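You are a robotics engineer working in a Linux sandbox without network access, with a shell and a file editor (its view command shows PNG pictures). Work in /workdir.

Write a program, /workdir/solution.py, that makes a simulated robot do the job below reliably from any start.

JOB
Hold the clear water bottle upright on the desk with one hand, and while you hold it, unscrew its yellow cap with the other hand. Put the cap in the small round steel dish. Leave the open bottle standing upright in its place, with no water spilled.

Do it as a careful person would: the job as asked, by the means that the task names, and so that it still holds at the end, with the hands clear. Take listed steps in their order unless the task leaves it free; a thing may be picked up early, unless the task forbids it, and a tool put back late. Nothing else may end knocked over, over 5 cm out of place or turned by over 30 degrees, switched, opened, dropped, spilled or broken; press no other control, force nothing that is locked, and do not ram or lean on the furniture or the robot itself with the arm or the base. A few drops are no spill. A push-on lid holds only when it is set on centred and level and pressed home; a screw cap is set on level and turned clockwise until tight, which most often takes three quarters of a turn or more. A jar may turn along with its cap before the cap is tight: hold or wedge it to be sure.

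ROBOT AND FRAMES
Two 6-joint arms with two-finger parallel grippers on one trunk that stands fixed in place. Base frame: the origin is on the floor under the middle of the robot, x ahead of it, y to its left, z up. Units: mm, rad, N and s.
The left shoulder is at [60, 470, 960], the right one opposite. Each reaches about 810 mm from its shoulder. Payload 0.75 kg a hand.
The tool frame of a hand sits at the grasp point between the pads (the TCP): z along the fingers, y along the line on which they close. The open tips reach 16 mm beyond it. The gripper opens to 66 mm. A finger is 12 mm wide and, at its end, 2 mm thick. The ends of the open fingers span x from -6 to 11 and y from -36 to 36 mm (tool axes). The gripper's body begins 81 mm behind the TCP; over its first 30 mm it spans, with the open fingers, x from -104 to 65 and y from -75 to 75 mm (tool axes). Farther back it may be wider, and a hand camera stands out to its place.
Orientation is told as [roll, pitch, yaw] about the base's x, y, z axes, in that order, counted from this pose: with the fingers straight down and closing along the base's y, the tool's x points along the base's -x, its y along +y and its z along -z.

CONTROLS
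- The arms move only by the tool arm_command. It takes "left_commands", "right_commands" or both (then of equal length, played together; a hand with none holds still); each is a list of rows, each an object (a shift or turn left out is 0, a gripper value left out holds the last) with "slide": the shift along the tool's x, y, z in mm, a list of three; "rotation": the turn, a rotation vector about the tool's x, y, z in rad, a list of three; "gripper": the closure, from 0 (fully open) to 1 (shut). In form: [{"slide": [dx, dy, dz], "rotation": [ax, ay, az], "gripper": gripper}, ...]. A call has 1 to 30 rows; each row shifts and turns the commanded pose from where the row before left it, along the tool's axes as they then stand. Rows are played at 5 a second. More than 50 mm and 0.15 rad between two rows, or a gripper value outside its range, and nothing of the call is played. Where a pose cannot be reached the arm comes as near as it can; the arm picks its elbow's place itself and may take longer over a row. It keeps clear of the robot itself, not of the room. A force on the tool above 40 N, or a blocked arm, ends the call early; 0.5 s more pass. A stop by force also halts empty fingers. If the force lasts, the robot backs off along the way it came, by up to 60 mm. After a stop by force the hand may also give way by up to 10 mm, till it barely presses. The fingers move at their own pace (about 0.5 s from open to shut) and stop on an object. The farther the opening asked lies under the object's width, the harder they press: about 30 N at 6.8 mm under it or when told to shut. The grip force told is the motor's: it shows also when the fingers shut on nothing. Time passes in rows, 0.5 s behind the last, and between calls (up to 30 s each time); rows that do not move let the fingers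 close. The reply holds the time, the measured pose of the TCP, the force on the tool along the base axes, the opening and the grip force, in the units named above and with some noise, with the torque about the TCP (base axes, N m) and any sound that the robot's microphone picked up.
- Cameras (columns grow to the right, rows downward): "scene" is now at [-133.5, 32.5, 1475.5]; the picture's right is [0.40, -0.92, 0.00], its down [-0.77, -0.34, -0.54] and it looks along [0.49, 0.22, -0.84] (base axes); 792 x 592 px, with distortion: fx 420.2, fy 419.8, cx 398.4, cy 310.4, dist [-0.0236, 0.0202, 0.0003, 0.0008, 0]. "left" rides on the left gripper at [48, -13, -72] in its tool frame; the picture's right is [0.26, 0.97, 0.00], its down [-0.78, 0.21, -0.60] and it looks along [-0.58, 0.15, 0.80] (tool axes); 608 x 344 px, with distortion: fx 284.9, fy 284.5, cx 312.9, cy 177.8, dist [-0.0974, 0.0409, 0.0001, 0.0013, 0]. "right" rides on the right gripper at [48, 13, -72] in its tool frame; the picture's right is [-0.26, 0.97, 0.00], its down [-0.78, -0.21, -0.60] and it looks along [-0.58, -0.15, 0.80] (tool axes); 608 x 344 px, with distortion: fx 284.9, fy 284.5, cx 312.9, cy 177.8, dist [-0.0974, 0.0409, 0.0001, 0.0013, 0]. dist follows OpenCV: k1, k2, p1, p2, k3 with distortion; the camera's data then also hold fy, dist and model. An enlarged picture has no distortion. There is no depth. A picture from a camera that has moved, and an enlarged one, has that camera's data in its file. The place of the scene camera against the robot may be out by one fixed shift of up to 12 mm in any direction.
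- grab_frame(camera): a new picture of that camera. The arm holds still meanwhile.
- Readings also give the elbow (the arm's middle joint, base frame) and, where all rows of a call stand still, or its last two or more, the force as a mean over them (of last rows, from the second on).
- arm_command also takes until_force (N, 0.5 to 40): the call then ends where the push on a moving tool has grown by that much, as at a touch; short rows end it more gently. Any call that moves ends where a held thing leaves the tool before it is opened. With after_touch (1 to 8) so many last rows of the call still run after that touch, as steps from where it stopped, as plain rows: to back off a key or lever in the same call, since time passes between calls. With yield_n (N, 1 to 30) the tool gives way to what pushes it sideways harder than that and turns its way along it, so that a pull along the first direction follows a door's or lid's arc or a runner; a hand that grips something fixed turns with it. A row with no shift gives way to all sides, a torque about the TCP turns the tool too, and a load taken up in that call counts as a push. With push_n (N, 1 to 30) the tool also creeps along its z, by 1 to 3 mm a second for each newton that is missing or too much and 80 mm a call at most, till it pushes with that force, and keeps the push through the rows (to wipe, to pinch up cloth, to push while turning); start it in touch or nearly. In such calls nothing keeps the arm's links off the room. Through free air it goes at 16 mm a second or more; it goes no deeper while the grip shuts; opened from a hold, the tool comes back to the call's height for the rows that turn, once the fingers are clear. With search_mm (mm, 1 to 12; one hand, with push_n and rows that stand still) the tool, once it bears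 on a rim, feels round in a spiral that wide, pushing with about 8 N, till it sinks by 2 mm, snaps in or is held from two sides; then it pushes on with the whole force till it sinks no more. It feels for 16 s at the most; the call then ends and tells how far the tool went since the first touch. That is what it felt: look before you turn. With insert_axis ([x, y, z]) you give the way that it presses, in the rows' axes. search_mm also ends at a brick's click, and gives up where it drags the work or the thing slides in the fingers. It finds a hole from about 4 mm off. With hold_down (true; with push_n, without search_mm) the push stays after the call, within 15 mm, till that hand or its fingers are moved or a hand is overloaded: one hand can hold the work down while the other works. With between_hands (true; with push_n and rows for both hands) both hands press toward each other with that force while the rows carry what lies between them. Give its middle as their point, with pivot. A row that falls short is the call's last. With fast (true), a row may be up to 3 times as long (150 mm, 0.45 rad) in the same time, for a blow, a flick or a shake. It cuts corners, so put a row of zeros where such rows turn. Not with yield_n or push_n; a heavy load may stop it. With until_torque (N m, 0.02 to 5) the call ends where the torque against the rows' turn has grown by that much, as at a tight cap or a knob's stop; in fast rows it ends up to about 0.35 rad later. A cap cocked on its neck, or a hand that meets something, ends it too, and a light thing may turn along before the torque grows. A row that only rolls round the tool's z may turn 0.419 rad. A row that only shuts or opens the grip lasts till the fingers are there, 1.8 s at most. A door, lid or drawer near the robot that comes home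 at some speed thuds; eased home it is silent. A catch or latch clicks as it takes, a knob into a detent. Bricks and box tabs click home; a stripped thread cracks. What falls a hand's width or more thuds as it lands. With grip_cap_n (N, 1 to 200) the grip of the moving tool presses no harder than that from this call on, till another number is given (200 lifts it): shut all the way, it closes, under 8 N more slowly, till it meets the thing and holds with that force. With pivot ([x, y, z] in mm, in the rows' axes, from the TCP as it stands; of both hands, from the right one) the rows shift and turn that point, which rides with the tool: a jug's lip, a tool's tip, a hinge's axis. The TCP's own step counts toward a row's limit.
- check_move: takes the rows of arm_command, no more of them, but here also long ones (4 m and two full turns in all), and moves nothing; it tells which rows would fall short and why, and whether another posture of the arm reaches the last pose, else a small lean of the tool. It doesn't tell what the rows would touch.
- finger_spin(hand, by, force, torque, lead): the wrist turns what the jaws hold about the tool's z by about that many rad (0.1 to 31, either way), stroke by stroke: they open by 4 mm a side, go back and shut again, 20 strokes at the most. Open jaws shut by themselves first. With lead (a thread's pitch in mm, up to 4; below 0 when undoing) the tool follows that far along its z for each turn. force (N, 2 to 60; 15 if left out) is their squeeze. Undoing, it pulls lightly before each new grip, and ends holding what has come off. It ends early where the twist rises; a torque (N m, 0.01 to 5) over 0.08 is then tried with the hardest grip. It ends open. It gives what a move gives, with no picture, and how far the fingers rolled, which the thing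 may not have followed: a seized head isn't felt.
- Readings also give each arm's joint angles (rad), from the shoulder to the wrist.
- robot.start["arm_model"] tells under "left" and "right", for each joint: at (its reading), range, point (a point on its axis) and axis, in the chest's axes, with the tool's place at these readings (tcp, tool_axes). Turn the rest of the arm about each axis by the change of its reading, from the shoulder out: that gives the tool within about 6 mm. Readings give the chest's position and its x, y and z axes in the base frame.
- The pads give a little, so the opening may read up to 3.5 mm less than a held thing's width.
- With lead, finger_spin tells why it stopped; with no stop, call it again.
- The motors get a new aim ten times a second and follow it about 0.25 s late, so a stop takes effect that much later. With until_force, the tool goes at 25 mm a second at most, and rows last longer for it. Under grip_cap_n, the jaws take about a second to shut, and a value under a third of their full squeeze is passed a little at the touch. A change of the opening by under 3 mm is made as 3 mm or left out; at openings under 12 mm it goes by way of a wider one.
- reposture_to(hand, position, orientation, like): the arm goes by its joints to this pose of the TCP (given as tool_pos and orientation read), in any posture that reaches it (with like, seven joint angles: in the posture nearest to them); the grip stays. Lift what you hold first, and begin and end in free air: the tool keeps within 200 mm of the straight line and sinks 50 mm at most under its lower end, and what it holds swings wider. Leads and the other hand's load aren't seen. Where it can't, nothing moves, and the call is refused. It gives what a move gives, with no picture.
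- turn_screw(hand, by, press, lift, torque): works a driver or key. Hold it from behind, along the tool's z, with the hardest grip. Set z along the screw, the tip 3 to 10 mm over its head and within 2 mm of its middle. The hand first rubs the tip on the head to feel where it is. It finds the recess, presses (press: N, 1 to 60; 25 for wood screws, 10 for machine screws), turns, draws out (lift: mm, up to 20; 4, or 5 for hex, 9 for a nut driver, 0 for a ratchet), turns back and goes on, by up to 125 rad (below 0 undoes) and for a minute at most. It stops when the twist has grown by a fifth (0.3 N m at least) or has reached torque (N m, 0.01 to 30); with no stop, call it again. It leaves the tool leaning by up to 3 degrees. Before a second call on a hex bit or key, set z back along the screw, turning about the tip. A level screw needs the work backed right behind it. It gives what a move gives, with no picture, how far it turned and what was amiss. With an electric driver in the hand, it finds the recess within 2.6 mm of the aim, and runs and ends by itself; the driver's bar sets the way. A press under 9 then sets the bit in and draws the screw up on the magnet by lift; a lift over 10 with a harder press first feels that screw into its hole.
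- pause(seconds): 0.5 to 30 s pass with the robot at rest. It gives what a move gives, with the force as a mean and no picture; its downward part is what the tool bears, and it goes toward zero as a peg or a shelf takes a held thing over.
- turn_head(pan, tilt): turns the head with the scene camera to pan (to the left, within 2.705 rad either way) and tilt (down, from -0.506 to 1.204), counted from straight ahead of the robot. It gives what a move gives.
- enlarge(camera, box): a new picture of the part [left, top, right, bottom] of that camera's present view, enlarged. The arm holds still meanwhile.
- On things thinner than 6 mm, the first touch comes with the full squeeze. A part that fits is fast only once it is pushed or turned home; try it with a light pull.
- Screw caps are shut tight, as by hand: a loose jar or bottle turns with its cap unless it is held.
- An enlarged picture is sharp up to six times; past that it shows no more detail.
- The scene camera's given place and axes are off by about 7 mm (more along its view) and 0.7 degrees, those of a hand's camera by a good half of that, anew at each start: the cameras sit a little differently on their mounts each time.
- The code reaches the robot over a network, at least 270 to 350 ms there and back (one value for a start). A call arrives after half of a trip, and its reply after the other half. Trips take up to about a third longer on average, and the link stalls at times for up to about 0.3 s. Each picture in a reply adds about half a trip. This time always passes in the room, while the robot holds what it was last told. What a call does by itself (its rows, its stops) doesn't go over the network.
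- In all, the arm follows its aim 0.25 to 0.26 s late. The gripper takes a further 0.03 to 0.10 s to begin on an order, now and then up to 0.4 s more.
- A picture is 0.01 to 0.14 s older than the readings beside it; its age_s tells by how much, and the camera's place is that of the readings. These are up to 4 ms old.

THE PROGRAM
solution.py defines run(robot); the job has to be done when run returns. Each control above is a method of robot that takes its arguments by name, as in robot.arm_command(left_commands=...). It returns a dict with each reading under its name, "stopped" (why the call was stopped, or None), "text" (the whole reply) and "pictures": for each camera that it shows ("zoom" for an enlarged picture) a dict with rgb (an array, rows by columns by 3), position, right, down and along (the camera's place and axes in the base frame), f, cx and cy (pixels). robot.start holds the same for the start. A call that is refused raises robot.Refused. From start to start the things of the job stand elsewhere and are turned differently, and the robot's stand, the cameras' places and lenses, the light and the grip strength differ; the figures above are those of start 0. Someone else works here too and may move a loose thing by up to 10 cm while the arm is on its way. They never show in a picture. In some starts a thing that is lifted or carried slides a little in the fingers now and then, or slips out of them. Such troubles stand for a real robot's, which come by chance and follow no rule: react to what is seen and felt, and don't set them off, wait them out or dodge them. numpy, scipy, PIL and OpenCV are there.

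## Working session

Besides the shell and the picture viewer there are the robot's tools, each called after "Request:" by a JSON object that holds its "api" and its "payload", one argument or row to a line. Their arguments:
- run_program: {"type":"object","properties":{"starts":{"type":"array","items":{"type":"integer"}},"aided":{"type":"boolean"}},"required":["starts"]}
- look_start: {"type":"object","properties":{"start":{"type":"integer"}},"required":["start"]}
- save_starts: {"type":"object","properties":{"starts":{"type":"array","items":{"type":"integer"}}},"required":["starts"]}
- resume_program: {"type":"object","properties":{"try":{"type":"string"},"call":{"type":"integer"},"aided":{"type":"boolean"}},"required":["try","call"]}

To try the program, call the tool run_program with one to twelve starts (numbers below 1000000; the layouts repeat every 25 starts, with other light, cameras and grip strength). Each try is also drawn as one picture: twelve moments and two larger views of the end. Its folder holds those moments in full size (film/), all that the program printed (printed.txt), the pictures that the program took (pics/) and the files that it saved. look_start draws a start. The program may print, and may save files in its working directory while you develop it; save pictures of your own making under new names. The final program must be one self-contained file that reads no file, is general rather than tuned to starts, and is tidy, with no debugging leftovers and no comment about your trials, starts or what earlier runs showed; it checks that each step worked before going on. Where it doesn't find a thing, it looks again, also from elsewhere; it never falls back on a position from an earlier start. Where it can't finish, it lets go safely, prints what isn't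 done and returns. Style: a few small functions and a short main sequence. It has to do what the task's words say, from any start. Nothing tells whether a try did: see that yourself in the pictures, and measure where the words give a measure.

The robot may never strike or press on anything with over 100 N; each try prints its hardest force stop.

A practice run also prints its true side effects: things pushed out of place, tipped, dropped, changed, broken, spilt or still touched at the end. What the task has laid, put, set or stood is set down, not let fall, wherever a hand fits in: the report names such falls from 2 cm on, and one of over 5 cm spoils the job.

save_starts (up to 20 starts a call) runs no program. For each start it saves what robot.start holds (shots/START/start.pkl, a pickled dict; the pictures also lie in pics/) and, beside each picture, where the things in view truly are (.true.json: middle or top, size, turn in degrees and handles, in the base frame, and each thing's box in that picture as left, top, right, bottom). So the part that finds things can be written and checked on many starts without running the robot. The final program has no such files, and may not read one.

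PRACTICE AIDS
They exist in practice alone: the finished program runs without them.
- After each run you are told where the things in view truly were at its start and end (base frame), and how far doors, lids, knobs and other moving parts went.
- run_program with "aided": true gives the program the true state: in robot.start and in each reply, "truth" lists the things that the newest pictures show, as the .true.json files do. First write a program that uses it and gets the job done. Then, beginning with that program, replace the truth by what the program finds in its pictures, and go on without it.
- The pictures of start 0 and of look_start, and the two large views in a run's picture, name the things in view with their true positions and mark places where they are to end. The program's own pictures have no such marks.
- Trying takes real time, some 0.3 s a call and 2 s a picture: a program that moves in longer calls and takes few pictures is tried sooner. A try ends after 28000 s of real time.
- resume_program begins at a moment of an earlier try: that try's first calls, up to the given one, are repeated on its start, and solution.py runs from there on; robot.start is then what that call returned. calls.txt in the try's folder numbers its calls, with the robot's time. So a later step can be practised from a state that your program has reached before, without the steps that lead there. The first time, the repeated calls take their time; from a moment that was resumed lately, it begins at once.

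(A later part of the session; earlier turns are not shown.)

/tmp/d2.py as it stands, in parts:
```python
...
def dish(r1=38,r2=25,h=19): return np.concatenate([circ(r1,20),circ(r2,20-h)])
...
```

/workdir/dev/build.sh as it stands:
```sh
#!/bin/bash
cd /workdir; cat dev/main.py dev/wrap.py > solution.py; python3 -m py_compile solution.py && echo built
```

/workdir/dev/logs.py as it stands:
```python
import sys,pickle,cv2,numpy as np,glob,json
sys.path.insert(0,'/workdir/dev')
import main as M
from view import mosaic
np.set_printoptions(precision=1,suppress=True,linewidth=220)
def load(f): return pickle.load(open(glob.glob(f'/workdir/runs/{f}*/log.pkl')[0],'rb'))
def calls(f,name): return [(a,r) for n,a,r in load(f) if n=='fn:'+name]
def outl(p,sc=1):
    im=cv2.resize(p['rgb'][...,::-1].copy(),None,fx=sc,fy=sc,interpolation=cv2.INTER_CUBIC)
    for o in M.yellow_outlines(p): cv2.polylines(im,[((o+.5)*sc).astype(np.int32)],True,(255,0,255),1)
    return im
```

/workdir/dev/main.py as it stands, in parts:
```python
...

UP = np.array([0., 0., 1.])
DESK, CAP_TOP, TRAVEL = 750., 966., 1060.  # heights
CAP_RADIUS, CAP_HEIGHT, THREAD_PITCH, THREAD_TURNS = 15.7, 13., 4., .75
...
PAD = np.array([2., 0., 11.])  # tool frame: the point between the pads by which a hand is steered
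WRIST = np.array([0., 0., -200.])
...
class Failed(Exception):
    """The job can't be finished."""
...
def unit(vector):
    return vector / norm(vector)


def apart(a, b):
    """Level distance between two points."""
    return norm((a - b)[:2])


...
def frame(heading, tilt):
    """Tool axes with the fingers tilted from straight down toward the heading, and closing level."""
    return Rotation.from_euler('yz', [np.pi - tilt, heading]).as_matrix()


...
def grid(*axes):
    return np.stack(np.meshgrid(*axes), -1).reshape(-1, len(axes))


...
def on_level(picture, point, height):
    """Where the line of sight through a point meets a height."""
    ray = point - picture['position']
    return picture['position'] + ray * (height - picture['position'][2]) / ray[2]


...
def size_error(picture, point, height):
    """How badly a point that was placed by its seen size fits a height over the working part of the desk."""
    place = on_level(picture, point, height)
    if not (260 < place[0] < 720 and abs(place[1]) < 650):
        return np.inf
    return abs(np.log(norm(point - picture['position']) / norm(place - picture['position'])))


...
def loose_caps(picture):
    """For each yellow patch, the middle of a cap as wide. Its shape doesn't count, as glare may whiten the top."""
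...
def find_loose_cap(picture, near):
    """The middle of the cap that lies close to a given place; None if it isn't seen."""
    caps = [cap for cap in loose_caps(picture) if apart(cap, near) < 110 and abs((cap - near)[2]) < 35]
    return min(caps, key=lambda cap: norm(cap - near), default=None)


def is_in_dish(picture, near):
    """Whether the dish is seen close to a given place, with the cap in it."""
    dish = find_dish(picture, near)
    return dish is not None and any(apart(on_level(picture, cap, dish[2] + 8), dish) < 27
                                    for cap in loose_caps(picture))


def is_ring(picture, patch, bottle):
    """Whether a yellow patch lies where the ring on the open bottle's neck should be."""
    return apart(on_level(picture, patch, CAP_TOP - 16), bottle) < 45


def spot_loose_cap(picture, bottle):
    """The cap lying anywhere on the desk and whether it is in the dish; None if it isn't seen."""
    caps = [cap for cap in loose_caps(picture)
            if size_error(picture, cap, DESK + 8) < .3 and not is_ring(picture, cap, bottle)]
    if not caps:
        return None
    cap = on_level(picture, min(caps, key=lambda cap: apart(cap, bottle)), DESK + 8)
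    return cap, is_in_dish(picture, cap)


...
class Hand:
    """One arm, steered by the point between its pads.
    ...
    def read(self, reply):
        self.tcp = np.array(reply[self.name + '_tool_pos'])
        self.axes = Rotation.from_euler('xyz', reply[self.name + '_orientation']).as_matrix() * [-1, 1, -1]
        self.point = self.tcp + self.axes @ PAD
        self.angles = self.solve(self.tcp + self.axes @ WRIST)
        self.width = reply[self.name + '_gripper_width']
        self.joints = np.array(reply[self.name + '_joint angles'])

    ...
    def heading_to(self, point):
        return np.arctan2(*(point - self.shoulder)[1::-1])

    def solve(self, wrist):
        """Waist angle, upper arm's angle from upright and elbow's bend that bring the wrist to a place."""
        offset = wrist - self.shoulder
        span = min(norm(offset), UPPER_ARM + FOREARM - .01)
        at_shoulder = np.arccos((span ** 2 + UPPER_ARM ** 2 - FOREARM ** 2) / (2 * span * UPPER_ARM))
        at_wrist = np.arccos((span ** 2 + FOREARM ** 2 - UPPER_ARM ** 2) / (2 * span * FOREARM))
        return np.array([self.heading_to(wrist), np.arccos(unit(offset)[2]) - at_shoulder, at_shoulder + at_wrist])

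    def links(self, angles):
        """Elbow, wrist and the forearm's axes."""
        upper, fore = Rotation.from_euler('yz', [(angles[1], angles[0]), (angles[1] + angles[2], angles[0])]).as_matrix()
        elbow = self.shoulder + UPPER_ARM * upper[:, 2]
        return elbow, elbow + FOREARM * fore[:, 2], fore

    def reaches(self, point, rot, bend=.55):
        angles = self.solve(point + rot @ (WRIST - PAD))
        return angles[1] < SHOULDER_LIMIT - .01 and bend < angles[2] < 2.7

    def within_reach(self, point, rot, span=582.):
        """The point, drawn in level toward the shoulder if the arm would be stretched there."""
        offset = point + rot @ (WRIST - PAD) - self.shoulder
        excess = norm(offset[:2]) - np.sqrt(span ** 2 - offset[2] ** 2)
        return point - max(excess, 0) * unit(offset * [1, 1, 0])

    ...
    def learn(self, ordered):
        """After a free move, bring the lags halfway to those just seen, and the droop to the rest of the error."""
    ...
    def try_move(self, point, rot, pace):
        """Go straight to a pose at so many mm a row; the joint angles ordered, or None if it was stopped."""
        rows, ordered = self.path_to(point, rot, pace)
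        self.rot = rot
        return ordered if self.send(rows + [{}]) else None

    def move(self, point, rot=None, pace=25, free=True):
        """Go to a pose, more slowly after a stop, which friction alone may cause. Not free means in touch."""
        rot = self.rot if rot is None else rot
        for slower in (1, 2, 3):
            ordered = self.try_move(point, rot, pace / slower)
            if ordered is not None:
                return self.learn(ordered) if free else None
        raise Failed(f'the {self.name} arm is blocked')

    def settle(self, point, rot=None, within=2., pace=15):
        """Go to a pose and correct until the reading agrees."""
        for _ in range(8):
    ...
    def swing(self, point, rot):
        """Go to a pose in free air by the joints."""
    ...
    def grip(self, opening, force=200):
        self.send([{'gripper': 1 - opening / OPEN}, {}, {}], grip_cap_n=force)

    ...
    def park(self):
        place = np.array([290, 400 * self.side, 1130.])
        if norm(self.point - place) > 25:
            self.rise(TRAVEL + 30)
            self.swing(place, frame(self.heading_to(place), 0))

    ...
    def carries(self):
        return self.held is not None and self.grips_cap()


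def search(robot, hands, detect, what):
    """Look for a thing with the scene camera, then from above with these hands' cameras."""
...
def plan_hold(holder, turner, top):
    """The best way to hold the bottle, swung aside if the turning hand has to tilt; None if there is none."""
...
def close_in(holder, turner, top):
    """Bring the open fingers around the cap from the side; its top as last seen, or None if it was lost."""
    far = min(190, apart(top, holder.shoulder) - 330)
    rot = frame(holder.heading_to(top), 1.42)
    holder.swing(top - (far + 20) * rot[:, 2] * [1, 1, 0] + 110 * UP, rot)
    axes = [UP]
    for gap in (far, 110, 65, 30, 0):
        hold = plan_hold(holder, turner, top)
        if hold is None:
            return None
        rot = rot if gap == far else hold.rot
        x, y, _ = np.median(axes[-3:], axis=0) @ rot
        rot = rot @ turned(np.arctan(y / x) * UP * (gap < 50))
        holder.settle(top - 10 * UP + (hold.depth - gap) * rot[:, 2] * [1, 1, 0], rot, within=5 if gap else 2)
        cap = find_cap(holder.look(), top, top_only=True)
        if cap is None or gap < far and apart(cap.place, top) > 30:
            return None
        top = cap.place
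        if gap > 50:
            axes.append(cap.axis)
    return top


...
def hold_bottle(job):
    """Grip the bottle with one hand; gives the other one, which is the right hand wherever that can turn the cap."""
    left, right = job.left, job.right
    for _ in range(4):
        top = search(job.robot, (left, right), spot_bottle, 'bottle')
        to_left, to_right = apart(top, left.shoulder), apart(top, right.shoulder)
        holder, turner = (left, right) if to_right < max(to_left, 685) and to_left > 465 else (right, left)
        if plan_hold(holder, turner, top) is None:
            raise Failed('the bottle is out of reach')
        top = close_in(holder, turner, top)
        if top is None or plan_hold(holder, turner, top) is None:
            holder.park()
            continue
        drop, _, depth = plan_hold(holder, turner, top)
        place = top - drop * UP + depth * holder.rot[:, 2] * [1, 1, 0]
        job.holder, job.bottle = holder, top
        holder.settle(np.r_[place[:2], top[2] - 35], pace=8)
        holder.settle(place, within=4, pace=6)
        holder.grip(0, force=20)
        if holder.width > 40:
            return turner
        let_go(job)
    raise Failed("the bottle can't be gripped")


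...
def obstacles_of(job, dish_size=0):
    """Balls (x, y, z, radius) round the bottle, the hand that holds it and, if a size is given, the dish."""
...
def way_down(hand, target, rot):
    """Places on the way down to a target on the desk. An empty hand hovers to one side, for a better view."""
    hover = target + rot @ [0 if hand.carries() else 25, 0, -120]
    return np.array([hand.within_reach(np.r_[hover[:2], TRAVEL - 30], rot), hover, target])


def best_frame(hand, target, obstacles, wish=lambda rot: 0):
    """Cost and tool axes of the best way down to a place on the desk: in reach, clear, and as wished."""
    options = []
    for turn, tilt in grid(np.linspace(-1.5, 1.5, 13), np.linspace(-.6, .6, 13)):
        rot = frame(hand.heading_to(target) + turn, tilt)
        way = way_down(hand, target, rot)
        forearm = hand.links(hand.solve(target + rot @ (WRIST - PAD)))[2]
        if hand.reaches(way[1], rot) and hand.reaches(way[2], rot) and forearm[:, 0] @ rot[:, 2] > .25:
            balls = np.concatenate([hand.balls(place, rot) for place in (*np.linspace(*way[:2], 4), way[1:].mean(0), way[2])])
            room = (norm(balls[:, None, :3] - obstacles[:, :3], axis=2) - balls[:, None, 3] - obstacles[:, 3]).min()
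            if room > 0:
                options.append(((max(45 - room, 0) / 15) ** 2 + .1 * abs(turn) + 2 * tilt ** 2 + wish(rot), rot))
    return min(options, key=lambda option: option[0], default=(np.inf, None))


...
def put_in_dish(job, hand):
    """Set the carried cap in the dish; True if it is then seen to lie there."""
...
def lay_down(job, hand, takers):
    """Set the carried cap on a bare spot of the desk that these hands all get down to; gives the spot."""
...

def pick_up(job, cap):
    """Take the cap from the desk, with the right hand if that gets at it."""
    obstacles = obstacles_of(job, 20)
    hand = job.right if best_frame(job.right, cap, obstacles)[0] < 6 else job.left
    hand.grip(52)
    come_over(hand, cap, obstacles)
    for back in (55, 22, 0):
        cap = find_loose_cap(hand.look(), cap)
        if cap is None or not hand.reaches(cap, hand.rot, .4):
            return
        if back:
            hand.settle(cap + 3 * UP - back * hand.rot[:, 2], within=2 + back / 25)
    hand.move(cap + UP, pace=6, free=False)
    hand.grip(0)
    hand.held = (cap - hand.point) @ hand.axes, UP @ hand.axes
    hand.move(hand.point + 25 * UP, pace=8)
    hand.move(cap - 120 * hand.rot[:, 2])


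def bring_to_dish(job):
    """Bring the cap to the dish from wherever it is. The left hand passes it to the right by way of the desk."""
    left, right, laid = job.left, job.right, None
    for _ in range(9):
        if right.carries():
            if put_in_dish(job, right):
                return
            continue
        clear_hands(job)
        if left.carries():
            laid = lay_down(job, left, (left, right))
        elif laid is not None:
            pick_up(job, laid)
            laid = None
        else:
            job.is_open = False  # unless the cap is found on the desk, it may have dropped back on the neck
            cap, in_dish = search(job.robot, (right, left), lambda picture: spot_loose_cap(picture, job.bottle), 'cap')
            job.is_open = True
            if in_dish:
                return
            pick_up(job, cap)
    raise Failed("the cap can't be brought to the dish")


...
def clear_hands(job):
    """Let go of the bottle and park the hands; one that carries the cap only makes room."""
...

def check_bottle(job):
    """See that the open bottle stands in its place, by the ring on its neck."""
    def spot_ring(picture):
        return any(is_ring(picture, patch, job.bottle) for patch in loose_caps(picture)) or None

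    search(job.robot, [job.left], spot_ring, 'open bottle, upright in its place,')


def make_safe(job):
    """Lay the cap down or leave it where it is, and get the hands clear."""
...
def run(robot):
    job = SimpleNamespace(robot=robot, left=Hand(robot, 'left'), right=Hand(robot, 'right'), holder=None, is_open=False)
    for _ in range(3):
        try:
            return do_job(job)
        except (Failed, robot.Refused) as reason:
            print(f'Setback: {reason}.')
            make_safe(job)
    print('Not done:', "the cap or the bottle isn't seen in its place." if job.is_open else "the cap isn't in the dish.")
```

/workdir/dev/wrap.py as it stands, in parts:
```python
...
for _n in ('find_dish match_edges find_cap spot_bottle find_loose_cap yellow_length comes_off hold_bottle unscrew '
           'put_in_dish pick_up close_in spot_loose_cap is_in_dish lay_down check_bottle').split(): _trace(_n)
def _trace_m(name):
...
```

```bash
cd /workdir && python3 - <<'E'
import re
p='dev/main.py'; s=open(p).read()
def rep(a,b):
    global s
    assert s.count(a)==1,(s.count(a),a)
    s=s.replace(a,b)
rep('''def is_ring(picture, patch, bottle):
    """Whether a yellow patch lies where the ring on the open bottle's neck should be."""
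    return apart(on_level(picture, patch, CAP_TOP - 16), bottle) < 45


def spot_loose_cap(picture, bottle):
    """The cap lying anywhere on the desk and whether it is in the dish; None if it isn't seen."""
    caps = [cap for cap in loose_caps(picture)
            if size_error(picture, cap, DESK + 8) < .3 and not is_ring(picture, cap, bottle)]
    if not caps:
        return None
    cap = on_level(picture, min(caps, key=lambda cap: apart(cap, bottle)), DESK + 8)
    return cap, is_in_dish(picture, cap)
''','''def spot_ring(picture, bottle):
    """The ring on the neck of the open bottle, if that stands upright close to a given place; else None."""
    rings = [on_level(picture, patch, RING) for patch in loose_caps(picture)]
    return min((ring for ring in rings if apart(ring, bottle) < 45), key=lambda ring: apart(ring, bottle), default=None)


def spot_loose_cap(picture, bottle):
    """The cap anywhere on the desk, placed against the bottle, and whether it is in the dish; None if not seen."""
    ring = spot_ring(picture, bottle)
    caps = [on_level(picture, cap, DESK + 8) for cap in loose_caps(picture) if size_error(picture, cap, DESK + 8) < .3
            and (ring is None or apart(on_level(picture, cap, RING), ring) > 20)]
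    if not caps:
        return None
    cap = min(caps, key=lambda cap: apart(cap, bottle))
    return cap + (0 if ring is None else (bottle - ring) * LEVEL), is_in_dish(picture, cap)
''')
rep('''UP = np.array([0., 0., 1.])
DESK, CAP_TOP, TRAVEL = 750., 966., 1060.  # heights''','''UP, LEVEL = np.array([0., 0., 1.]), np.array([1., 1., 0.])
DESK, RING, CAP_TOP, TRAVEL = 750., 950., 966., 1060.  # heights''')
s=s.replace('* [1, 1, 0]','* LEVEL')
rep('''    def within_reach(self''','''    def reaches_down(self, point, rot):
        """Whether the arm reaches a pose with its wrist bent downward, and not too far."""
        bent, _, straight = rot[:, 2] @ self.links(self.solve(point + rot @ (WRIST - PAD)))[2]
        return self.reaches(point, rot) and bent > .25 and straight > -.55

    def within_reach(self''')
rep('''        """Go to a pose, more slowly after a stop, which friction alone may cause. Not free means in touch."""
        rot = self.rot if rot is None else rot
        for slower in (1, 2, 3):
            ordered = self.try_move(point, rot, pace / slower)
            if ordered is not None:
                return self.learn(ordered) if free else None
        raise Failed(f'the {self.name} arm is blocked')
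''','''        """Go to a pose, more slowly after a stop, which friction alone may cause. Not free means in touch."""
        rot = self.rot if rot is None else rot
        for slower in (1, 2, 3):
            ordered = self.try_move(point, rot, pace / slower)
            if ordered is not None:
                if free:
                    self.learn(ordered)
                return
        raise Failed(f'the {self.name} arm is blocked')
''')
rep('''    for turn, tilt in grid(np.linspace(-1.5, 1.5, 13), np.linspace(-.6, .6, 13)):
        rot = frame(hand.heading_to(target) + turn, tilt)
        way = way_down(hand, target, rot)
        forearm = hand.links(hand.solve(target + rot @ (WRIST - PAD)))[2]
        if hand.reaches(way[1], rot) and hand.reaches(way[2], rot) and forearm[:, 0] @ rot[:, 2] > .25:
            balls = np.concatenate([hand.balls(place, rot) for place in (*np.linspace(*way[:2], 4), way[1:].mean(0), way[2])])
''','''    for turn, tilt in grid(np.linspace(-2, 2, 17), np.r_[-.75, np.linspace(-.6, .6, 13), .75]):
        rot = frame(hand.heading_to(target) + turn, tilt)
        entry, hover, _ = way = way_down(hand, target, rot)
        if all(hand.reaches_down(place, rot) for place in way):
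            places = *np.linspace(entry, hover, 4), (hover + target) / 2, target
            balls = np.concatenate([hand.balls(place, rot) for place in places])
''')
rep('''def pick_up(job, cap):
    """Take the cap from the desk, with the right hand if that gets at it."""
    obstacles = obstacles_of(job, 20)
    hand = job.right if best_frame(job.right, cap, obstacles)[0] < 6 else job.left
''','''def pick_up(job, cap):
    """Take the cap from the desk, with the right hand unless the left gets at it much better."""
    obstacles = obstacles_of(job, 20)
    hand = min(job.right, job.left, key=lambda hand: best_frame(hand, cap, obstacles)[0] + 6 * (hand is job.left))
''')
rep('''def check_bottle(job):
    """See that the open bottle stands in its place, by the ring on its neck."""
    def spot_ring(picture):
        return any(is_ring(picture, patch, job.bottle) for patch in loose_caps(picture)) or None

    search(job.robot, [job.left], spot_ring, 'open bottle, upright in its place,')


''','')
rep('''    check_bottle(job)
''','''    search(job.robot, [job.left], lambda picture: spot_ring(picture, job.bottle), 'open bottle, upright in its place,')
''')
rep('''    far = min(190, apart(top, holder.shoulder) - 330)
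    rot = frame(holder.heading_to(top), 1.42)
    holder.swing(top - (far + 20) * rot[:, 2] * LEVEL + 110 * UP, rot)
    axes = [UP]
    for gap in (far, 110, 65, 30, 0):
        hold = plan_hold(holder, turner, top)
        if hold is None:
            return None
        rot = rot if gap == far else hold.rot
        x, y, _ = np.median(axes[-3:], axis=0) @ rot
''','''    far = min(190, apart(top, holder.shoulder) - 330)
    rot = frame(holder.heading_to(top), 1.42)
    holder.swing(holder.within_reach(top - (far + 20) * rot[:, 2] * LEVEL + 110 * UP, rot), rot)
    axes = [UP]
    for gap in (far, 110, 65, 30, 0):
        doubt = gap / 5 * rot[:, 2] * LEVEL  # from afar, the bottle may seem out of reach when it isn't
        hold = plan_hold(holder, turner, top) or plan_hold(holder, turner, top - doubt)
        if hold is None:
            raise Failed('the bottle is out of reach')
        rot = rot if gap == far else hold.rot
        x, y, _ = np.median(axes[-3:], axis=0) @ rot
''')
rep('''        if plan_hold(holder, turner, top) is None:
            raise Failed('the bottle is out of reach')
        top = close_in(holder, turner, top)
        if top is None or plan_hold(holder, turner, top) is None:
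            holder.park()
            continue
        drop, _, depth = plan_hold(holder, turner, top)
        place = top - drop * UP + depth * holder.rot[:, 2] * LEVEL
''','''        top = close_in(holder, turner, top)
        hold = None if top is None else plan_hold(holder, turner, top)
        if hold is None:
            holder.park()
            continue
        place = top - hold.drop * UP + hold.depth * holder.rot[:, 2] * LEVEL
''')
open(p,'w').write(s)
E
dev/py /tmp/p2.py; grep -h "joints allow" -r runs/01[678]*/calls.txt | head -3; python3 - <<'E'
import pickle,glob,re,collections
c=collections.Counter()
for f in glob.glob('/workdir/runs/01[678]*/log.pkl'):
    import sys; sys.path.insert(0,'/workdir/dev')
    for n,k,r in pickle.load(open(f,'rb')):
        if n in('arm_command','reposture_to'):
            for l in r['text'].split('\n'):
                if not l.startswith(('time', 'left_', 'right_', 'chest', 'head')): c[re.sub(r'-?[\d.]+','#',l)]+=1
for k,v in c.most_common(): print(v,k[:300])
E
```

```text
0 [367.  83.] [ 480. -180.] r 0.55/0.60 drop 116 [0. 0. 0. 0. 0.]
1 [448.   3.] [ 480. -180.] r 0.45/0.65 drop 116 [0. 0. 0. 0. 0.]
2 no dish
3 [513. -73.] [ 530. -180.] r 0.45/0.75 drop 116 [0.6 0.5 0.5 1.2 0.1]
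4 [ 375. -209.] [ 480. -230.] r 0.00/1.45 drop 116 [0.7 0.2 1.8 0.9 0.5]
5 [429.  93.] [ 480. -130.] r 0.85/0.70 drop 116 [0. 0. 0. 0. 0.]
6 [421. -90.] [ 530. -180.] r 0.00/1.45 drop 116 [0.1 0.1 0.3 0.3 0. ]
7 [478. -46.] [ 480. -180.] r 0.35/0.65 drop 116 [0.2 0.1 0.2 0.5 0. ]
8 [361. -73.] [ 480. -180.] r 0.00/1.45 drop 116 [0.  0.  0.1 0.1 0. ]
9 [474. 197.] [ 480. -130.] l 0.00/1.45 drop 54 [0. 0. 0. 0. 0.]
10 [467.  70.] [ 480. -130.] r 0.85/0.65 drop 116 [0. 0. 0. 0. 0.]
11 [485. -81.] [ 530. -230.] r 0.25/0.75 drop 116 [0.1 0.  0.  0.1 0. ]
12 [403.  34.] [ 480. -130.] r 0.45/0.70 drop 116 [0. 0. 0. 0. 0.]
13 [372. 138.] [ 480. -180.] l 0.00/1.45 drop 116 [0. 0. 0. 0. 0.]
14 [424. -19.] [ 480. -130.] r 0.25/0.65 drop 116 [0.3 0.1 0.3 0.7 0.1]
15 [438. -77.] [ 480. -180.] r 0.25/0.75 drop 116 [0.4 0.3 0.6 1.  0.1]
16 [397.  -2.] [ 480. -180.] r 0.25/0.70 drop 116 [0. 0. 0. 0. 0.]
17 [395. -73.] [ 480. -230.] r 0.00/1.45 drop 116 [0.  0.  0.  0.1 0. ]
18 [387. -72.] [ 430. -180.] r 0.00/1.45 drop 116 [0.3 0.2 0.5 0.9 0.1]
19 [415. 111.] [ 480. -180.] r 0.85/0.60 drop 116 [0. 0. 0. 0. 0.]
20 [492. 143.] [ 530. -130.] l 0.25/0.75 drop 116 [0.  0.1 0.  0.  0. ]
21 [519.  34.] [ 480. -180.] r 0.85/0.60 drop 116 [0. 0. 0. 0. 0.]
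22 [561.  76.] [ 480. -180.] l 0.65/0.75 drop 116 [0. 0. 0. 0. 0.]
23 [398. 115.] [ 480. -130.] r 0.85/0.65 drop 116 [0. 0. 0. 0. 0.]
24 [456.  63.] [ 480. -130.] r 0.75/0.65 drop 116 [0. 0. 0. 0. 0.]
1004 right joints allow a turn about the tool's z of: [#, #]
493 left joints allow a turn about the tool's z of: [#, #]
57 stops so far: #, the hardest at # N
6 heard: thud
5 stopped in row # (right hand): the force on the tool passed its limit at # N (the readings are from after the stop); the commanded pose is now the measured one
1 stopped in row # (right hand): the held thing left the tool; the commanded pose is now the measured one
1 heard: thud, thud, thud, thud
```

```bash
cd /workdir && python3 - <<'E'
p='dev/main.py'; s=open(p).read()
def rep(a,b):
    global s
    assert s.count(a)==1,(s.count(a),a)
    s=s.replace(a,b)
rep("if apart(cap, near) < 110 and abs","if apart(cap, near) < 55 and abs")
rep('''def bring_to_dish(job):
    """Bring the cap to the dish from wherever it is. The left hand passes it to the right by way of the desk."""
    left, right, laid = job.left, job.right, None
    for _ in range(9):
        if right.carries():
            if put_in_dish(job, right):
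                return
            continue
        clear_hands(job)
        if left.carries():
            laid = lay_down(job, left, (left, right))
        elif laid is not None:
            pick_up(job, laid)
            laid = None
        else:
            job.is_open = False  # unless the cap is found on the desk, it may have dropped back on the neck
            cap, in_dish = search(job.robot, (right, left), lambda picture: spot_loose_cap(picture, job.bottle), 'cap')
            job.is_open = True
            if in_dish:
                return
            pick_up(job, cap)
    raise Failed("the cap can't be brought to the dish")
''','''def find_lost_cap(job):
    """Where the cap lies on the desk, and whether that is in the dish."""
    try:
        return search(job.robot, (job.right, job.left), lambda picture: spot_loose_cap(picture, job.bottle), 'cap')
    except Failed:
        job.is_open = False  # it may have dropped back on the neck
        raise


def bring_to_dish(job):
    """Bring the cap to the dish from wherever it is. The left hand passes it to the right by way of the desk."""
    laid = None
    for _ in range(9):
        if job.right.carries():
            if put_in_dish(job, job.right):
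                return
            continue
        clear_hands(job)
        if job.left.carries():
            laid = lay_down(job, job.left, (job.left, job.right))
            continue
        cap, in_dish = find_lost_cap(job) if laid is None else (laid, False)
        if in_dish:
            return
        pick_up(job, cap)
        laid = None
    raise Failed("the cap can't be brought to the dish")
''')
rep('''    bring_to_dish(job)
    clear_hands(job)
''','''    bring_to_dish(job)
    job.in_dish = True
    clear_hands(job)
''')
rep('''    job = SimpleNamespace(robot=robot, left=Hand(robot, 'left'), right=Hand(robot, 'right'), holder=None, is_open=False)
''','''    job = SimpleNamespace(robot=robot, left=Hand(robot, 'left'), right=Hand(robot, 'right'), holder=None,
                          is_open=False, in_dish=False)
''')
rep('''"the cap or the bottle isn't seen in its place." if job.is_open else "the cap isn't in the dish.")''','''"the bottle isn't seen upright in its place." if job.in_dish else "the cap isn't in the dish.")''')
rep("'open bottle, upright in its place,')","'open bottle')")
open(p,'w').write(s)
E
sed -i "s/ lay_down check_bottle'/ lay_down spot_ring'/" dev/wrap.py
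cat > dev/drop2.py <<'E'

_mv = Hand.move; _cnt = [0]
def _move(s, *a, **k):
    if s.carries():
        _cnt[0] += 1
        if _cnt[0] == 3:
            d = 35 + int(abs(s.robot.start['right_tool_pos'][2]) * 10) % 40
            _mv(s, s.point + d * unit((a[0] - s.point) * LEVEL))
            print('FORCED DROP at', s.point, 'd', d); s.grip(42); s.grip(0)
    return _mv(s, *a, **k)
Hand.move = _move
E
cat dev/main.py dev/wrap.py dev/drop2.py > solution.py; python3 -m py_compile solution.py && echo ok
```

```text
ok
```

Request:
{"api": "run_program", "payload": {
  "starts": [31,32,36,39,41,42,44,34],
  "aided": true
}}

```text
start 31: the program ran to its end; ended at 281 s after 155 calls; force stops 0; side effects: water bottle/cap on the floor; picture: runs/019_start31/film.png
truly, at the start (base frame, mm): water bottle middle [421.0, -90.0, 856.0], turned 168.0 degrees; lid middle [421.0, -90.0, 960.0], turned 168.0 degrees; steel screw dish middle [530.0, -180.0, 760.0], turned -90.0 degrees
truly, at the end (base frame, mm): water bottle middle [421.0, -90.0, 856.0], turned 168.0 degrees
truly, parts that move: new sealing strip length turns from 0 (shut) to 50 (open) degrees: -0 at the start, -0 to -0 on the way, -0 at the end; new sealing strip length turns from 0 (shut) to 50 (open) degrees: -0 at the start, -0 to -0 on the way, -0 at the end; new sealing strip length turns from 0 (shut) to 50 (open) degrees: 0 at the start, 0 to 0 on the way, 0 at the end; new sealing strip length turns from 0 (shut) to 50 (open) degrees: 0 at the start, 0 to 0 on the way, 0 at the end; new sealing strip length turns from 0 (shut) to 50 (open) degrees: -0 at the start, -0 to -0 on the way, -0 at the end; new sealing strip length turns from 0 (shut) to 50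 (open) degrees: -0 at the start, -0 to -0 on the way, -0 at the end; new sealing strip length turns from 0 (shut) to 50 (open) degrees: -0 at the start, -0 to -0 on the way, -0 at the end
===================================================================================================================================================================================================================================================================================================================================================================================================================================================================================================================================================================================================================================================================================================================================================================================================================================================================================================================================================================================================================================================================================================================================================================================================================================================================================================================================================================================================================================================================================================================================================================================================================================================================================================================================================================================================================================================================================================================================================================================================================================================================================================================================================================================================================================================================================================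================================================================================================================================================================================================================================================================================================

start 32: the program ran to its end; ended at 203 s after 111 calls; force stops 0; side effects: none; picture: runs/019_start32/film.png
truly, at the start (base frame, mm): water bottle middle [478.0, -46.0, 856.0], turned -101.0 degrees; lid middle [478.0, -46.0, 960.0], turned -101.0 degrees; steel screw dish middle [480.0, -180.0, 760.0], turned -90.0 degrees; new sealing strip length middle [600.0, -234.0, 753.0], turned to -0.0 degrees (shut 0.0, open 50.0); new sealing strip length middle [600.0, -192.0, 753.0], turned to 0.0 degrees (shut 0.0, open 50.0); new sealing strip length middle [600.0, -276.0, 753.0], turned to -0.0 degrees (shut 0.0, open 50.0); new sealing strip middle [600.0, -150.0, 754.0], turned -90.0 degrees; new sealing strip length middle [600.0, -108.0, 753.0], turned to 0.0 degrees (shut 0.0, open 50.0); new sealing strip length middle [600.0, -24.0, 753.0], turned to -0.0 degrees (shut 0.0, open 50.0)
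truly, at the end (base frame, mm): water bottle middle [480.0, -47.0, 856.0], turned -101.0 degrees
truly, parts that move: new sealing strip length turns from 0 (shut) to 50 (open) degrees: -0 at the start, -0 to -0 on the way, -0 at the end; new sealing strip length turns from 0 (shut) to 50 (open) degrees: 0 at the start, 0 to 0 on the way, 0 at the end; new sealing strip length turns from 0 (shut) to 50 (open) degrees: -0 at the start, -0 to -0 on the way, -0 at the end; new sealing strip length turns from 0 (shut) to 50 (open) degrees: 0 at the start, 0 to 0 on the way, 0 at the end; new sealing strip length turns from 0 (shut) to 50 (open) degrees: -0 at the start, -0 to -0 on the way, -0 at the end; new sealing strip length turns from 0 (shut) to 50 (open) degrees: -0 at the start, -0 to -0 on the way, -0 at the end; new sealing strip length turns from 0 (shut) to 50 (open) degrees: -0 at the start, -0 to -0 on the way, -0 at the end; grey mouse left button slides from 0 (shut) to 1 (open) mm: -0 at the start, -0 to -0 on the way, -0 at the end
===================================================================================================================================================================================================================================================================================================================================================================================================================================================================================================================================================================================================================================================================================================================================================================================================================================================================================================================================================================================================================================================================================================================================================================================================================================================================================================================================================================================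================================================================================================================================================================================================================================================================================================================================================================================================================================================================================================================================================================================================================================================================================================================================================================================================================================================================================================================================================================================================================================================================================================================================================================================================================

start 36: the program ran to its end; ended at 334 s after 180 calls; force stops 0; side effects: water bottle/cap was dropped, not set down; picture: runs/019_start36/film.png
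truly, at the start (base frame, mm): water bottle middle [485.0, -81.0, 856.0], turned -130.0 degrees; lid middle [485.0, -81.0, 960.0], turned -130.0 degrees; steel screw dish middle [530.0, -230.0, 760.0], turned -90.0 degrees
truly, at the end (base frame, mm): water bottle middle [485.0, -81.0, 856.0], turned -131.0 degrees
truly, parts that move: new sealing strip length turns from 0 (shut) to 50 (open) degrees: 0 at the start, 0 to 0 on the way, -0 at the end; new sealing strip length turns from 0 (shut) to 50 (open) degrees: -0 at the start, -0 to -0 on the way, -0 at the end; new sealing strip length turns from 0 (shut) to 50 (open) degrees: -0 at the start, -0 to -0 on the way, -0 at the end; new sealing strip length turns from 0 (shut) to 50 (open) degrees: 0 at the start, 0 to 0 on the way, 0 at the end; new sealing strip length turns from 0 (shut) to 50 (open) degrees: 0 at the start, 0 to 0 on the way, 0 at the end; new sealing strip length turns from 0 (shut) to 50 (open) degrees: -0 at the start, -0 to -0 on the way, -0 at the end; new sealing strip length turns from 0 (shut) to 50 (open) degrees: -0 at the start, -0 to -0 on the way, -0 at the end
=================================================================================================================================================================================================================================================================================================================================================================================================================================================================================================================================================================================================================================================================================================================================================================================================================================================================================================================================================================================================================================================================================================================================================================================================================================================================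==================================================================================================================================================================================================================================================================================================================================================================================================================================================================================================================================================================================================================================================================================================================================================================================================================================================================================================================================================================================================================================================================================================================================================================================================================================================================================================================================

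start 39: the program ran to its end; ended at 226 s after 129 calls; force stops 0; side effects: none; picture: runs/019_start39/film.png
truly, at the start (base frame, mm): water bottle middle [424.0, -19.0, 856.0], turned -76.0 degrees; lid middle [424.0, -19.0, 960.0], turned -76.0 degrees; steel screw dish middle [480.0, -130.0, 760.0], turned -90.0 degrees; new sealing strip length middle [600.0, -184.0, 753.0], turned to -0.0 degrees (shut 0.0, open 50.0); new sealing strip length middle [600.0, -142.0, 753.0], turned to 0.0 degrees (shut 0.0, open 50.0); new sealing strip length middle [600.0, -226.0, 753.0], turned to -0.0 degrees (shut 0.0, open 50.0); new sealing strip middle [600.0, -100.0, 754.0], turned -90.0 degrees; new sealing strip length middle [600.0, -58.0, 753.0], turned to 0.0 degrees (shut 0.0, open 50.0)
truly, at the end (base frame, mm): water bottle middle [426.0, -20.0, 856.0], turned -76.0 degrees
truly, parts that move: new sealing strip length turns from 0 (shut) to 50 (open) degrees: -0 at the start, -0 to -0 on the way, -0 at the end; new sealing strip length turns from 0 (shut) to 50 (open) degrees: 0 at the start, 0 to 0 on the way, -0 at the end; new sealing strip length turns from 0 (shut) to 50 (open) degrees: -0 at the start, -0 to -0 on the way, -0 at the end; new sealing strip length turns from 0 (shut) to 50 (open) degrees: 0 at the start, 0 to 0 on the way, 0 at the end; new sealing strip length turns from 0 (shut) to 50 (open) degrees: -0 at the start, -0 to -0 on the way, -0 at the end; new sealing strip length turns from 0 (shut) to 50 (open) degrees: -0 at the start, -0 to -0 on the way, -0 at the end; grey mouse left button slides from 0 (shut) to 1 (open) mm: -0 at the start, -0 to -0 on the way, -0 at the end; grey mouse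 front side button slides from 0 (shut) to 1 (open) mm: -0 at the start, -0 to -0 on the way, -0 at the end
====================================================================================================================================================================================================================================================================================================================================================================================================================================================================================================================================================================================================================================================================================================================================================================================================================================================================================================================================================================================================================================================================================================================================================================================================================================================================================================================================================================================================================================================================================================================================================================================================================================================================================================================================================================================================================================================================================================================================================================================================================================================================================================================================================================================================================================================================================================================================================================================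===============================================================================================================================================================================================================

start 41: the program ran to its end; ended at 250 s after 131 calls; force stops 0; side effects: none; picture: runs/019_start41/film.png
truly, at the start (base frame, mm): water bottle middle [397.0, -2.0, 856.0], turned 14.0 degrees; lid middle [397.0, -2.0, 960.0], turned 14.0 degrees; steel screw dish middle [480.0, -180.0, 760.0], turned -90.0 degrees
truly, at the end (base frame, mm): water bottle middle [396.0, -4.0, 856.0], turned 14.0 degrees
truly, parts that move: new sealing strip length turns from 0 (shut) to 50 (open) degrees: -0 at the start, -0 to -0 on the way, -0 at the end; new sealing strip length turns from 0 (shut) to 50 (open) degrees: -0 at the start, -0 to -0 on the way, -0 at the end; new sealing strip length turns from 0 (shut) to 50 (open) degrees: 0 at the start, 0 to 0 on the way, 0 at the end; new sealing strip length turns from 0 (shut) to 50 (open) degrees: 0 at the start, 0 to 0 on the way, 0 at the end; new sealing strip length turns from 0 (shut) to 50 (open) degrees: -0 at the start, -0 to -0 on the way, -0 at the end; new sealing strip length turns from 0 (shut) to 50 (open) degrees: -0 at the start, -0 to -0 on the way, -0 at the end
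================================================================================================================================================================================================================================================================================================================================================================================================================================================================================================================================================================================================================================================================================================================================================================================================================================================================================================================================================================================================================================================================================================================================================================================================================================================================================================================================================================================================================================================================================================================================================================================================================================================================================================================================================================================================================================================================================================================================================================================================================================================================================================================================================================================================================================================================================================================================================================================================================================================================================================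===================================================================================================

start 42: the program ran to its end; ended at 197 s after 106 calls; force stops 0; side effects: none; picture: runs/019_start42/film.png
truly, at the start (base frame, mm): water bottle middle [395.0, -73.0, 856.0], turned 3.0 degrees; lid middle [395.0, -73.0, 960.0], turned 3.0 degrees; steel screw dish middle [480.0, -230.0, 760.0], turned -90.0 degrees; new sealing strip length middle [600.0, -284.0, 753.0], turned to -0.0 degrees (shut 0.0, open 50.0); new sealing strip length middle [600.0, -326.0, 753.0], turned to -0.0 degrees (shut 0.0, open 50.0); new sealing strip length middle [600.0, -242.0, 753.0], turned to 0.0 degrees (shut 0.0, open 50.0); new sealing strip middle [600.0, -200.0, 754.0], turned -90.0 degrees; new sealing strip length middle [600.0, -158.0, 753.0], turned to 0.0 degrees (shut 0.0, open 50.0); new sealing strip length middle [600.0, -116.0, 753.0], turned to -0.0 degrees (shut 0.0, open 50.0); new sealing strip length middle [600.0, -74.0, 753.0], turned to -0.0 degrees (shut 0.0, open 50.0); new foam gasket middle [602.0, -530.0, 753.0], turned -90.0 degrees
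truly, at the end (base frame, mm): water bottle middle [397.0, -74.0, 856.0], turned 4.0 degrees; lid middle [477.0, -235.0, 760.0], turned -105.0 degrees
truly, parts that move: new sealing strip length turns from 0 (shut) to 50 (open) degrees: -0 at the start, -0 to -0 on the way, -0 at the end; new sealing strip length turns from 0 (shut) to 50 (open) degrees: -0 at the start, -0 to -0 on the way, -0 at the end; new sealing strip length turns from 0 (shut) to 50 (open) degrees: 0 at the start, 0 to 0 on the way, 0 at the end; new sealing strip length turns from 0 (shut) to 50 (open) degrees: 0 at the start, 0 to 0 on the way, 0 at the end; new sealing strip length turns from 0 (shut) to 50 (open) degrees: -0 at the start, -0 to -0 on the way, -0 at the end; new sealing strip length turns from 0 (shut) to 50 (open) degrees: -0 at the start, -0 to -0 on the way, -0 at the end
=====================================================================================================================================================================================================================================================================================================================================================================================================================================================================================================================================================================================================================================================================================================================================================================================================================================================================================================================================================================================================================================================================================================================================================================================================================================================================================================================================================================================================================================================================================================================================================================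==============================================================================================================================================================================================================================================================================================================================================================================================================================================================================================================================================================================================================================================================================================================================================================================================================================================================================================================================================================================================================================

start 44: the program ran to its end; ended at 213 s after 124 calls; force stops 0; side effects: none; picture: runs/019_start44/film.png
truly, at the start (base frame, mm): water bottle middle [415.0, 111.0, 856.0], turned -128.0 degrees; lid middle [415.0, 111.0, 960.0], turned -128.0 degrees; steel screw dish middle [480.0, -180.0, 760.0], turned -90.0 degrees; new sealing strip length middle [600.0, -24.0, 753.0], turned to -0.0 degrees (shut 0.0, open 50.0); new sealing strip length middle [600.0, -66.0, 753.0], turned to -0.0 degrees (shut 0.0, open 50.0)
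truly, at the end (base frame, mm): water bottle middle [418.0, 111.0, 856.0], turned -128.0 degrees
truly, parts that move: new sealing strip length turns from 0 (shut) to 50 (open) degrees: -0 at the start, -0 to -0 on the way, -0 at the end; new sealing strip length turns from 0 (shut) to 50 (open) degrees: -0 at the start, -0 to -0 on the way, -0 at the end; new sealing strip length turns from 0 (shut) to 50 (open) degrees: -0 at the start, -0 to -0 on the way, -0 at the end; new sealing strip length turns from 0 (shut) to 50 (open) degrees: 0 at the start, 0 to 0 on the way, 0 at the end; new sealing strip length turns from 0 (shut) to 50 (open) degrees: 0 at the start, 0 to 0 on the way, 0 at the end; new sealing strip length turns from 0 (shut) to 50 (open) degrees: -0 at the start, -0 to -0 on the way, -0 at the end; new sealing strip length turns from 0 (shut) to 50 (open) degrees: -0 at the start, -0 to -0 on the way, -0 at the end
====================================================================================================================================================================================================================================================================================================================================================================================================================================================================================================================================================================================================================================================================================================================================================================================================================================================================================================================================================================================================================================================================================================================================================================================================================================================================================================================================================================================================================================================================================================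===============================================================================================================================================================================================================================================================================================================================================================================================================================================================================================================================================================================================================================================================================================================================================================================================================================================================================================================================================================================================================================================================================================

start 34: the program ran to its end; ended at 249 s after 137 calls; force stops 2, the hardest at 40 N; side effects: none; picture: runs/019_start34/film.png
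truly, at the start (base frame, mm): water bottle middle [474.0, 197.0, 856.0], turned 173.0 degrees; lid middle [474.0, 197.0, 960.0], turned 173.0 degrees; new foam gasket middle [602.0, -430.0, 753.0], turned -90.0 degrees; new sealing strip length middle [600.0, -226.0, 753.0], turned to -0.0 degrees (shut 0.0, open 50.0); steel screw dish middle [480.0, -130.0, 760.0], turned -90.0 degrees
truly, at the end (base frame, mm): water bottle middle [474.0, 197.0, 856.0], turned 173.0 degrees
truly, parts that move: new sealing strip length turns from 0 (shut) to 50 (open) degrees: -0 at the start, -0 to -0 on the way, -0 at the end; new sealing strip length turns from 0 (shut) to 50 (open) degrees: -0 at the start, -0 to -0 on the way, -0 at the end; new sealing strip length turns from 0 (shut) to 50 (open) degrees: -0 at the start, -0 to -0 on the way, -0 at the end; new sealing strip length turns from 0 (shut) to 50 (open) degrees: 0 at the start, 0 to 0 on the way, 0 at the end; new sealing strip length turns from 0 (shut) to 50 (open) degrees: 0 at the start, 0 to 0 on the way, 0 at the end; new sealing strip length turns from 0 (shut) to 50 (open) degrees: -0 at the start, -0 to -0 on the way, -0 at the end; new sealing strip length turns from 0 (shut) to 50 (open) degrees: -0 at the start, -0 to -0 on the way, -0 at the end; rubber sealing strip length turns from 0 (shut) to 50 (open) degrees: -0 at the start, -0 to -0 on the way, -0 at the end
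================================================================================================================================================================================================================================================================================================================================================================================================================================================================================================================================================================================================================================================================================================================================================================================================================================================================================================================================================================================================================================================================================================================================================================================================================================================================================================================================================================================================================================================================================================================================================================================================================================================================================================================================================================================================================================================================================================================================================================================================================================================================================================================================================================================================================================================================================================================================================================================================================================================================================================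===================================================================================================
```

```bash
cd /workdir && dev/py dev/report.py 019 | cut -c1-260
```

```text
019_start31 bottle[421. -90.] maxmove 2 maxz 857 tilt 1 yaw 1 dishmove 0 cap-dish [-103.   89.  219.] t1
      l51.9 r30.2 r30.4 com:T 
      FORCED DROP at [ 446.  -139.2 1032.8] d 55 
      #52 !! arm_command stopped=None ['heard: thud']
      
      #53 !! arm_command stopped=None ['heard: thud']
      r0.0 put:F spot_loose_cap? spot_loose_cap? spot_loose_cap? spot_loose_cap? spot_loose_cap? spot_loose_cap? spot_loose_cap? spot_loose_cap? spot_loose_cap? 
      Setback: the cap can't be found. spot_bottle? spot_bottle? spot_bottle? spot_bottle? spot_bottle? spot_bottle? spot_bottle? spot_bottle? spot_bottle? 
      Setback: the bottle can't be found. spot_bottle? spot_bottle? find_cap? close_in? spot_bottle? spot_bottle? find_cap? close_in? find_cap? close_in? find_cap? close_in? 
      Setback: the bottle can't be gripped. 
      Not done: the cap isn't in the dish.
019_start32 bottle[478. -46.] maxmove 2 maxz 857 tilt 1 yaw 0 dishmove 0 cap-dish [-3.  1.  0.] t180
      l52.6 r30.3 r30.3 r30.2 r30.6 com:T 
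      FORCED DROP at [ 450.1 -112.1 1033.3] d 46 
      #64 !! arm_command stopped=None ['heard: thud']
      r0.0 put:F is_:F loose([ 555.8 -211.6 758. ], False) r30.4 is_:T put:T
019_start34 bottle[474. 197.] maxmove 1 maxz 857 tilt 0 yaw 0 dishmove 0 cap-dish [0. 2. 0.] t0
      r55.1 l30.7 l30.7 com:T 
      FORCED DROP at [ 475.6  245.4 1033.8] d 45 
      #67 !! arm_command stopped=None ['heard: thud']
      l0.0 
      #73 !! arm_command stopped=stopped in row 3 (right hand): the force on the tool passed its limit at 40 N (the readings are from after the stop); the commanded pose is now
      
      #76 !! arm_command stopped=stopped in row 3 (right hand): the force on the tool passed its limit at 40 N (the readings are from after the stop); the commanded pose is now
      is_:F loose([466.4 295.3 758. ], False) l30.7 lay[413.1 0. 755.2] r30.4 is_:T put:T
019_start36 bottle[485. -81.] maxmove 1 maxz 857 tilt 0 yaw 1 dishmove 0 cap-dish [-43. 149. 214.] t4
      l51.5 r30.4 r30.7 r30.7 r30.4 com:T 
      FORCED DROP at [ 473.8 -151.6 1026. ] d 53 
      #66 !! arm_command stopped=None ['heard: thud, thud, thud']
      r0.0 put:F spot_loose_cap? spot_loose_cap? spot_loose_cap? spot_loose_cap? spot_loose_cap? spot_loose_cap? spot_loose_cap? spot_loose_cap? spot_loose_cap? 
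      Setback: the cap can't be found. find_cap? close_in? find_cap? close_in? find_cap? close_in? find_cap? close_in? 
      Setback: the bottle can't be gripped. find_cap? close_in? close_in? find_cap? close_in? find_cap? close_in? 
      Setback: the bottle can't be gripped. 
      Not done: the cap isn't in the dish.
019_start39 bottle[424. -19.] maxmove 2 maxz 857 tilt 0 yaw 0 dishmove 4 cap-dish [-1.  3.  0.] t180
      l51.0 r30.4 r30.4 r30.4 r30.4 com:T 
      FORCED DROP at [ 422.   -96.4 1027.6] d 54 
      #81 !! arm_command stopped=None ['heard: thud']
      r0.0 put:F spot_loose_cap? find_dish? is_:F loose([577.2 -54.7 758. ], False) r30.2 is_:T put:T
019_start41 bottle[397.  -2.] maxmove 2 maxz 857 tilt 0 yaw 0 dishmove 1 cap-dish [0. 2. 0.] t180
      l52.6 r30.3 r30.6 r30.2 r30.0 com:T 
      FORCED DROP at [ 398.6  -66.1 1017. ] d 45 
      #59 !! arm_command stopped=None ['heard: thud']
      r0.0 put:F find_dish? is_:F loose([355. -37.5 758. ], False) l30.6 lay[ 335.1 -120. 757.2] r30.6 is_:T put:T
019_start42 bottle[395. -73.] maxmove 2 maxz 857 tilt 1 yaw 1 dishmove 0 cap-dish [-3. -5.  0.] t0
      l51.8 r30.7 r30.2 com:T 
      FORCED DROP at [ 416.1 -127.3 1029.5] d 60 
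      #59 !! arm_command stopped=None ['heard: thud']
      r0.0 put:F find_dish? is_:F loose([ 419.2 -131.8 758. ], False) r30.5 is_:T put:T
019_start44 bottle[415. 111.] maxmove 3 maxz 857 tilt 1 yaw 0 dishmove 1 cap-dish [-7.  0.  0.] t180
      l52.2 r30.4 r30.4 find_cap? find_cap? r30.4 r30.7 com:T 
      FORCED DROP at [ 419.2   34.9 1030.7] d 69 
      #78 !! arm_command stopped=None ['heard: thud']
      r0.0 put:F find_dish? is_:F loose([435.4 60.7 758. ], False) r30.7 is_:T put:T
```

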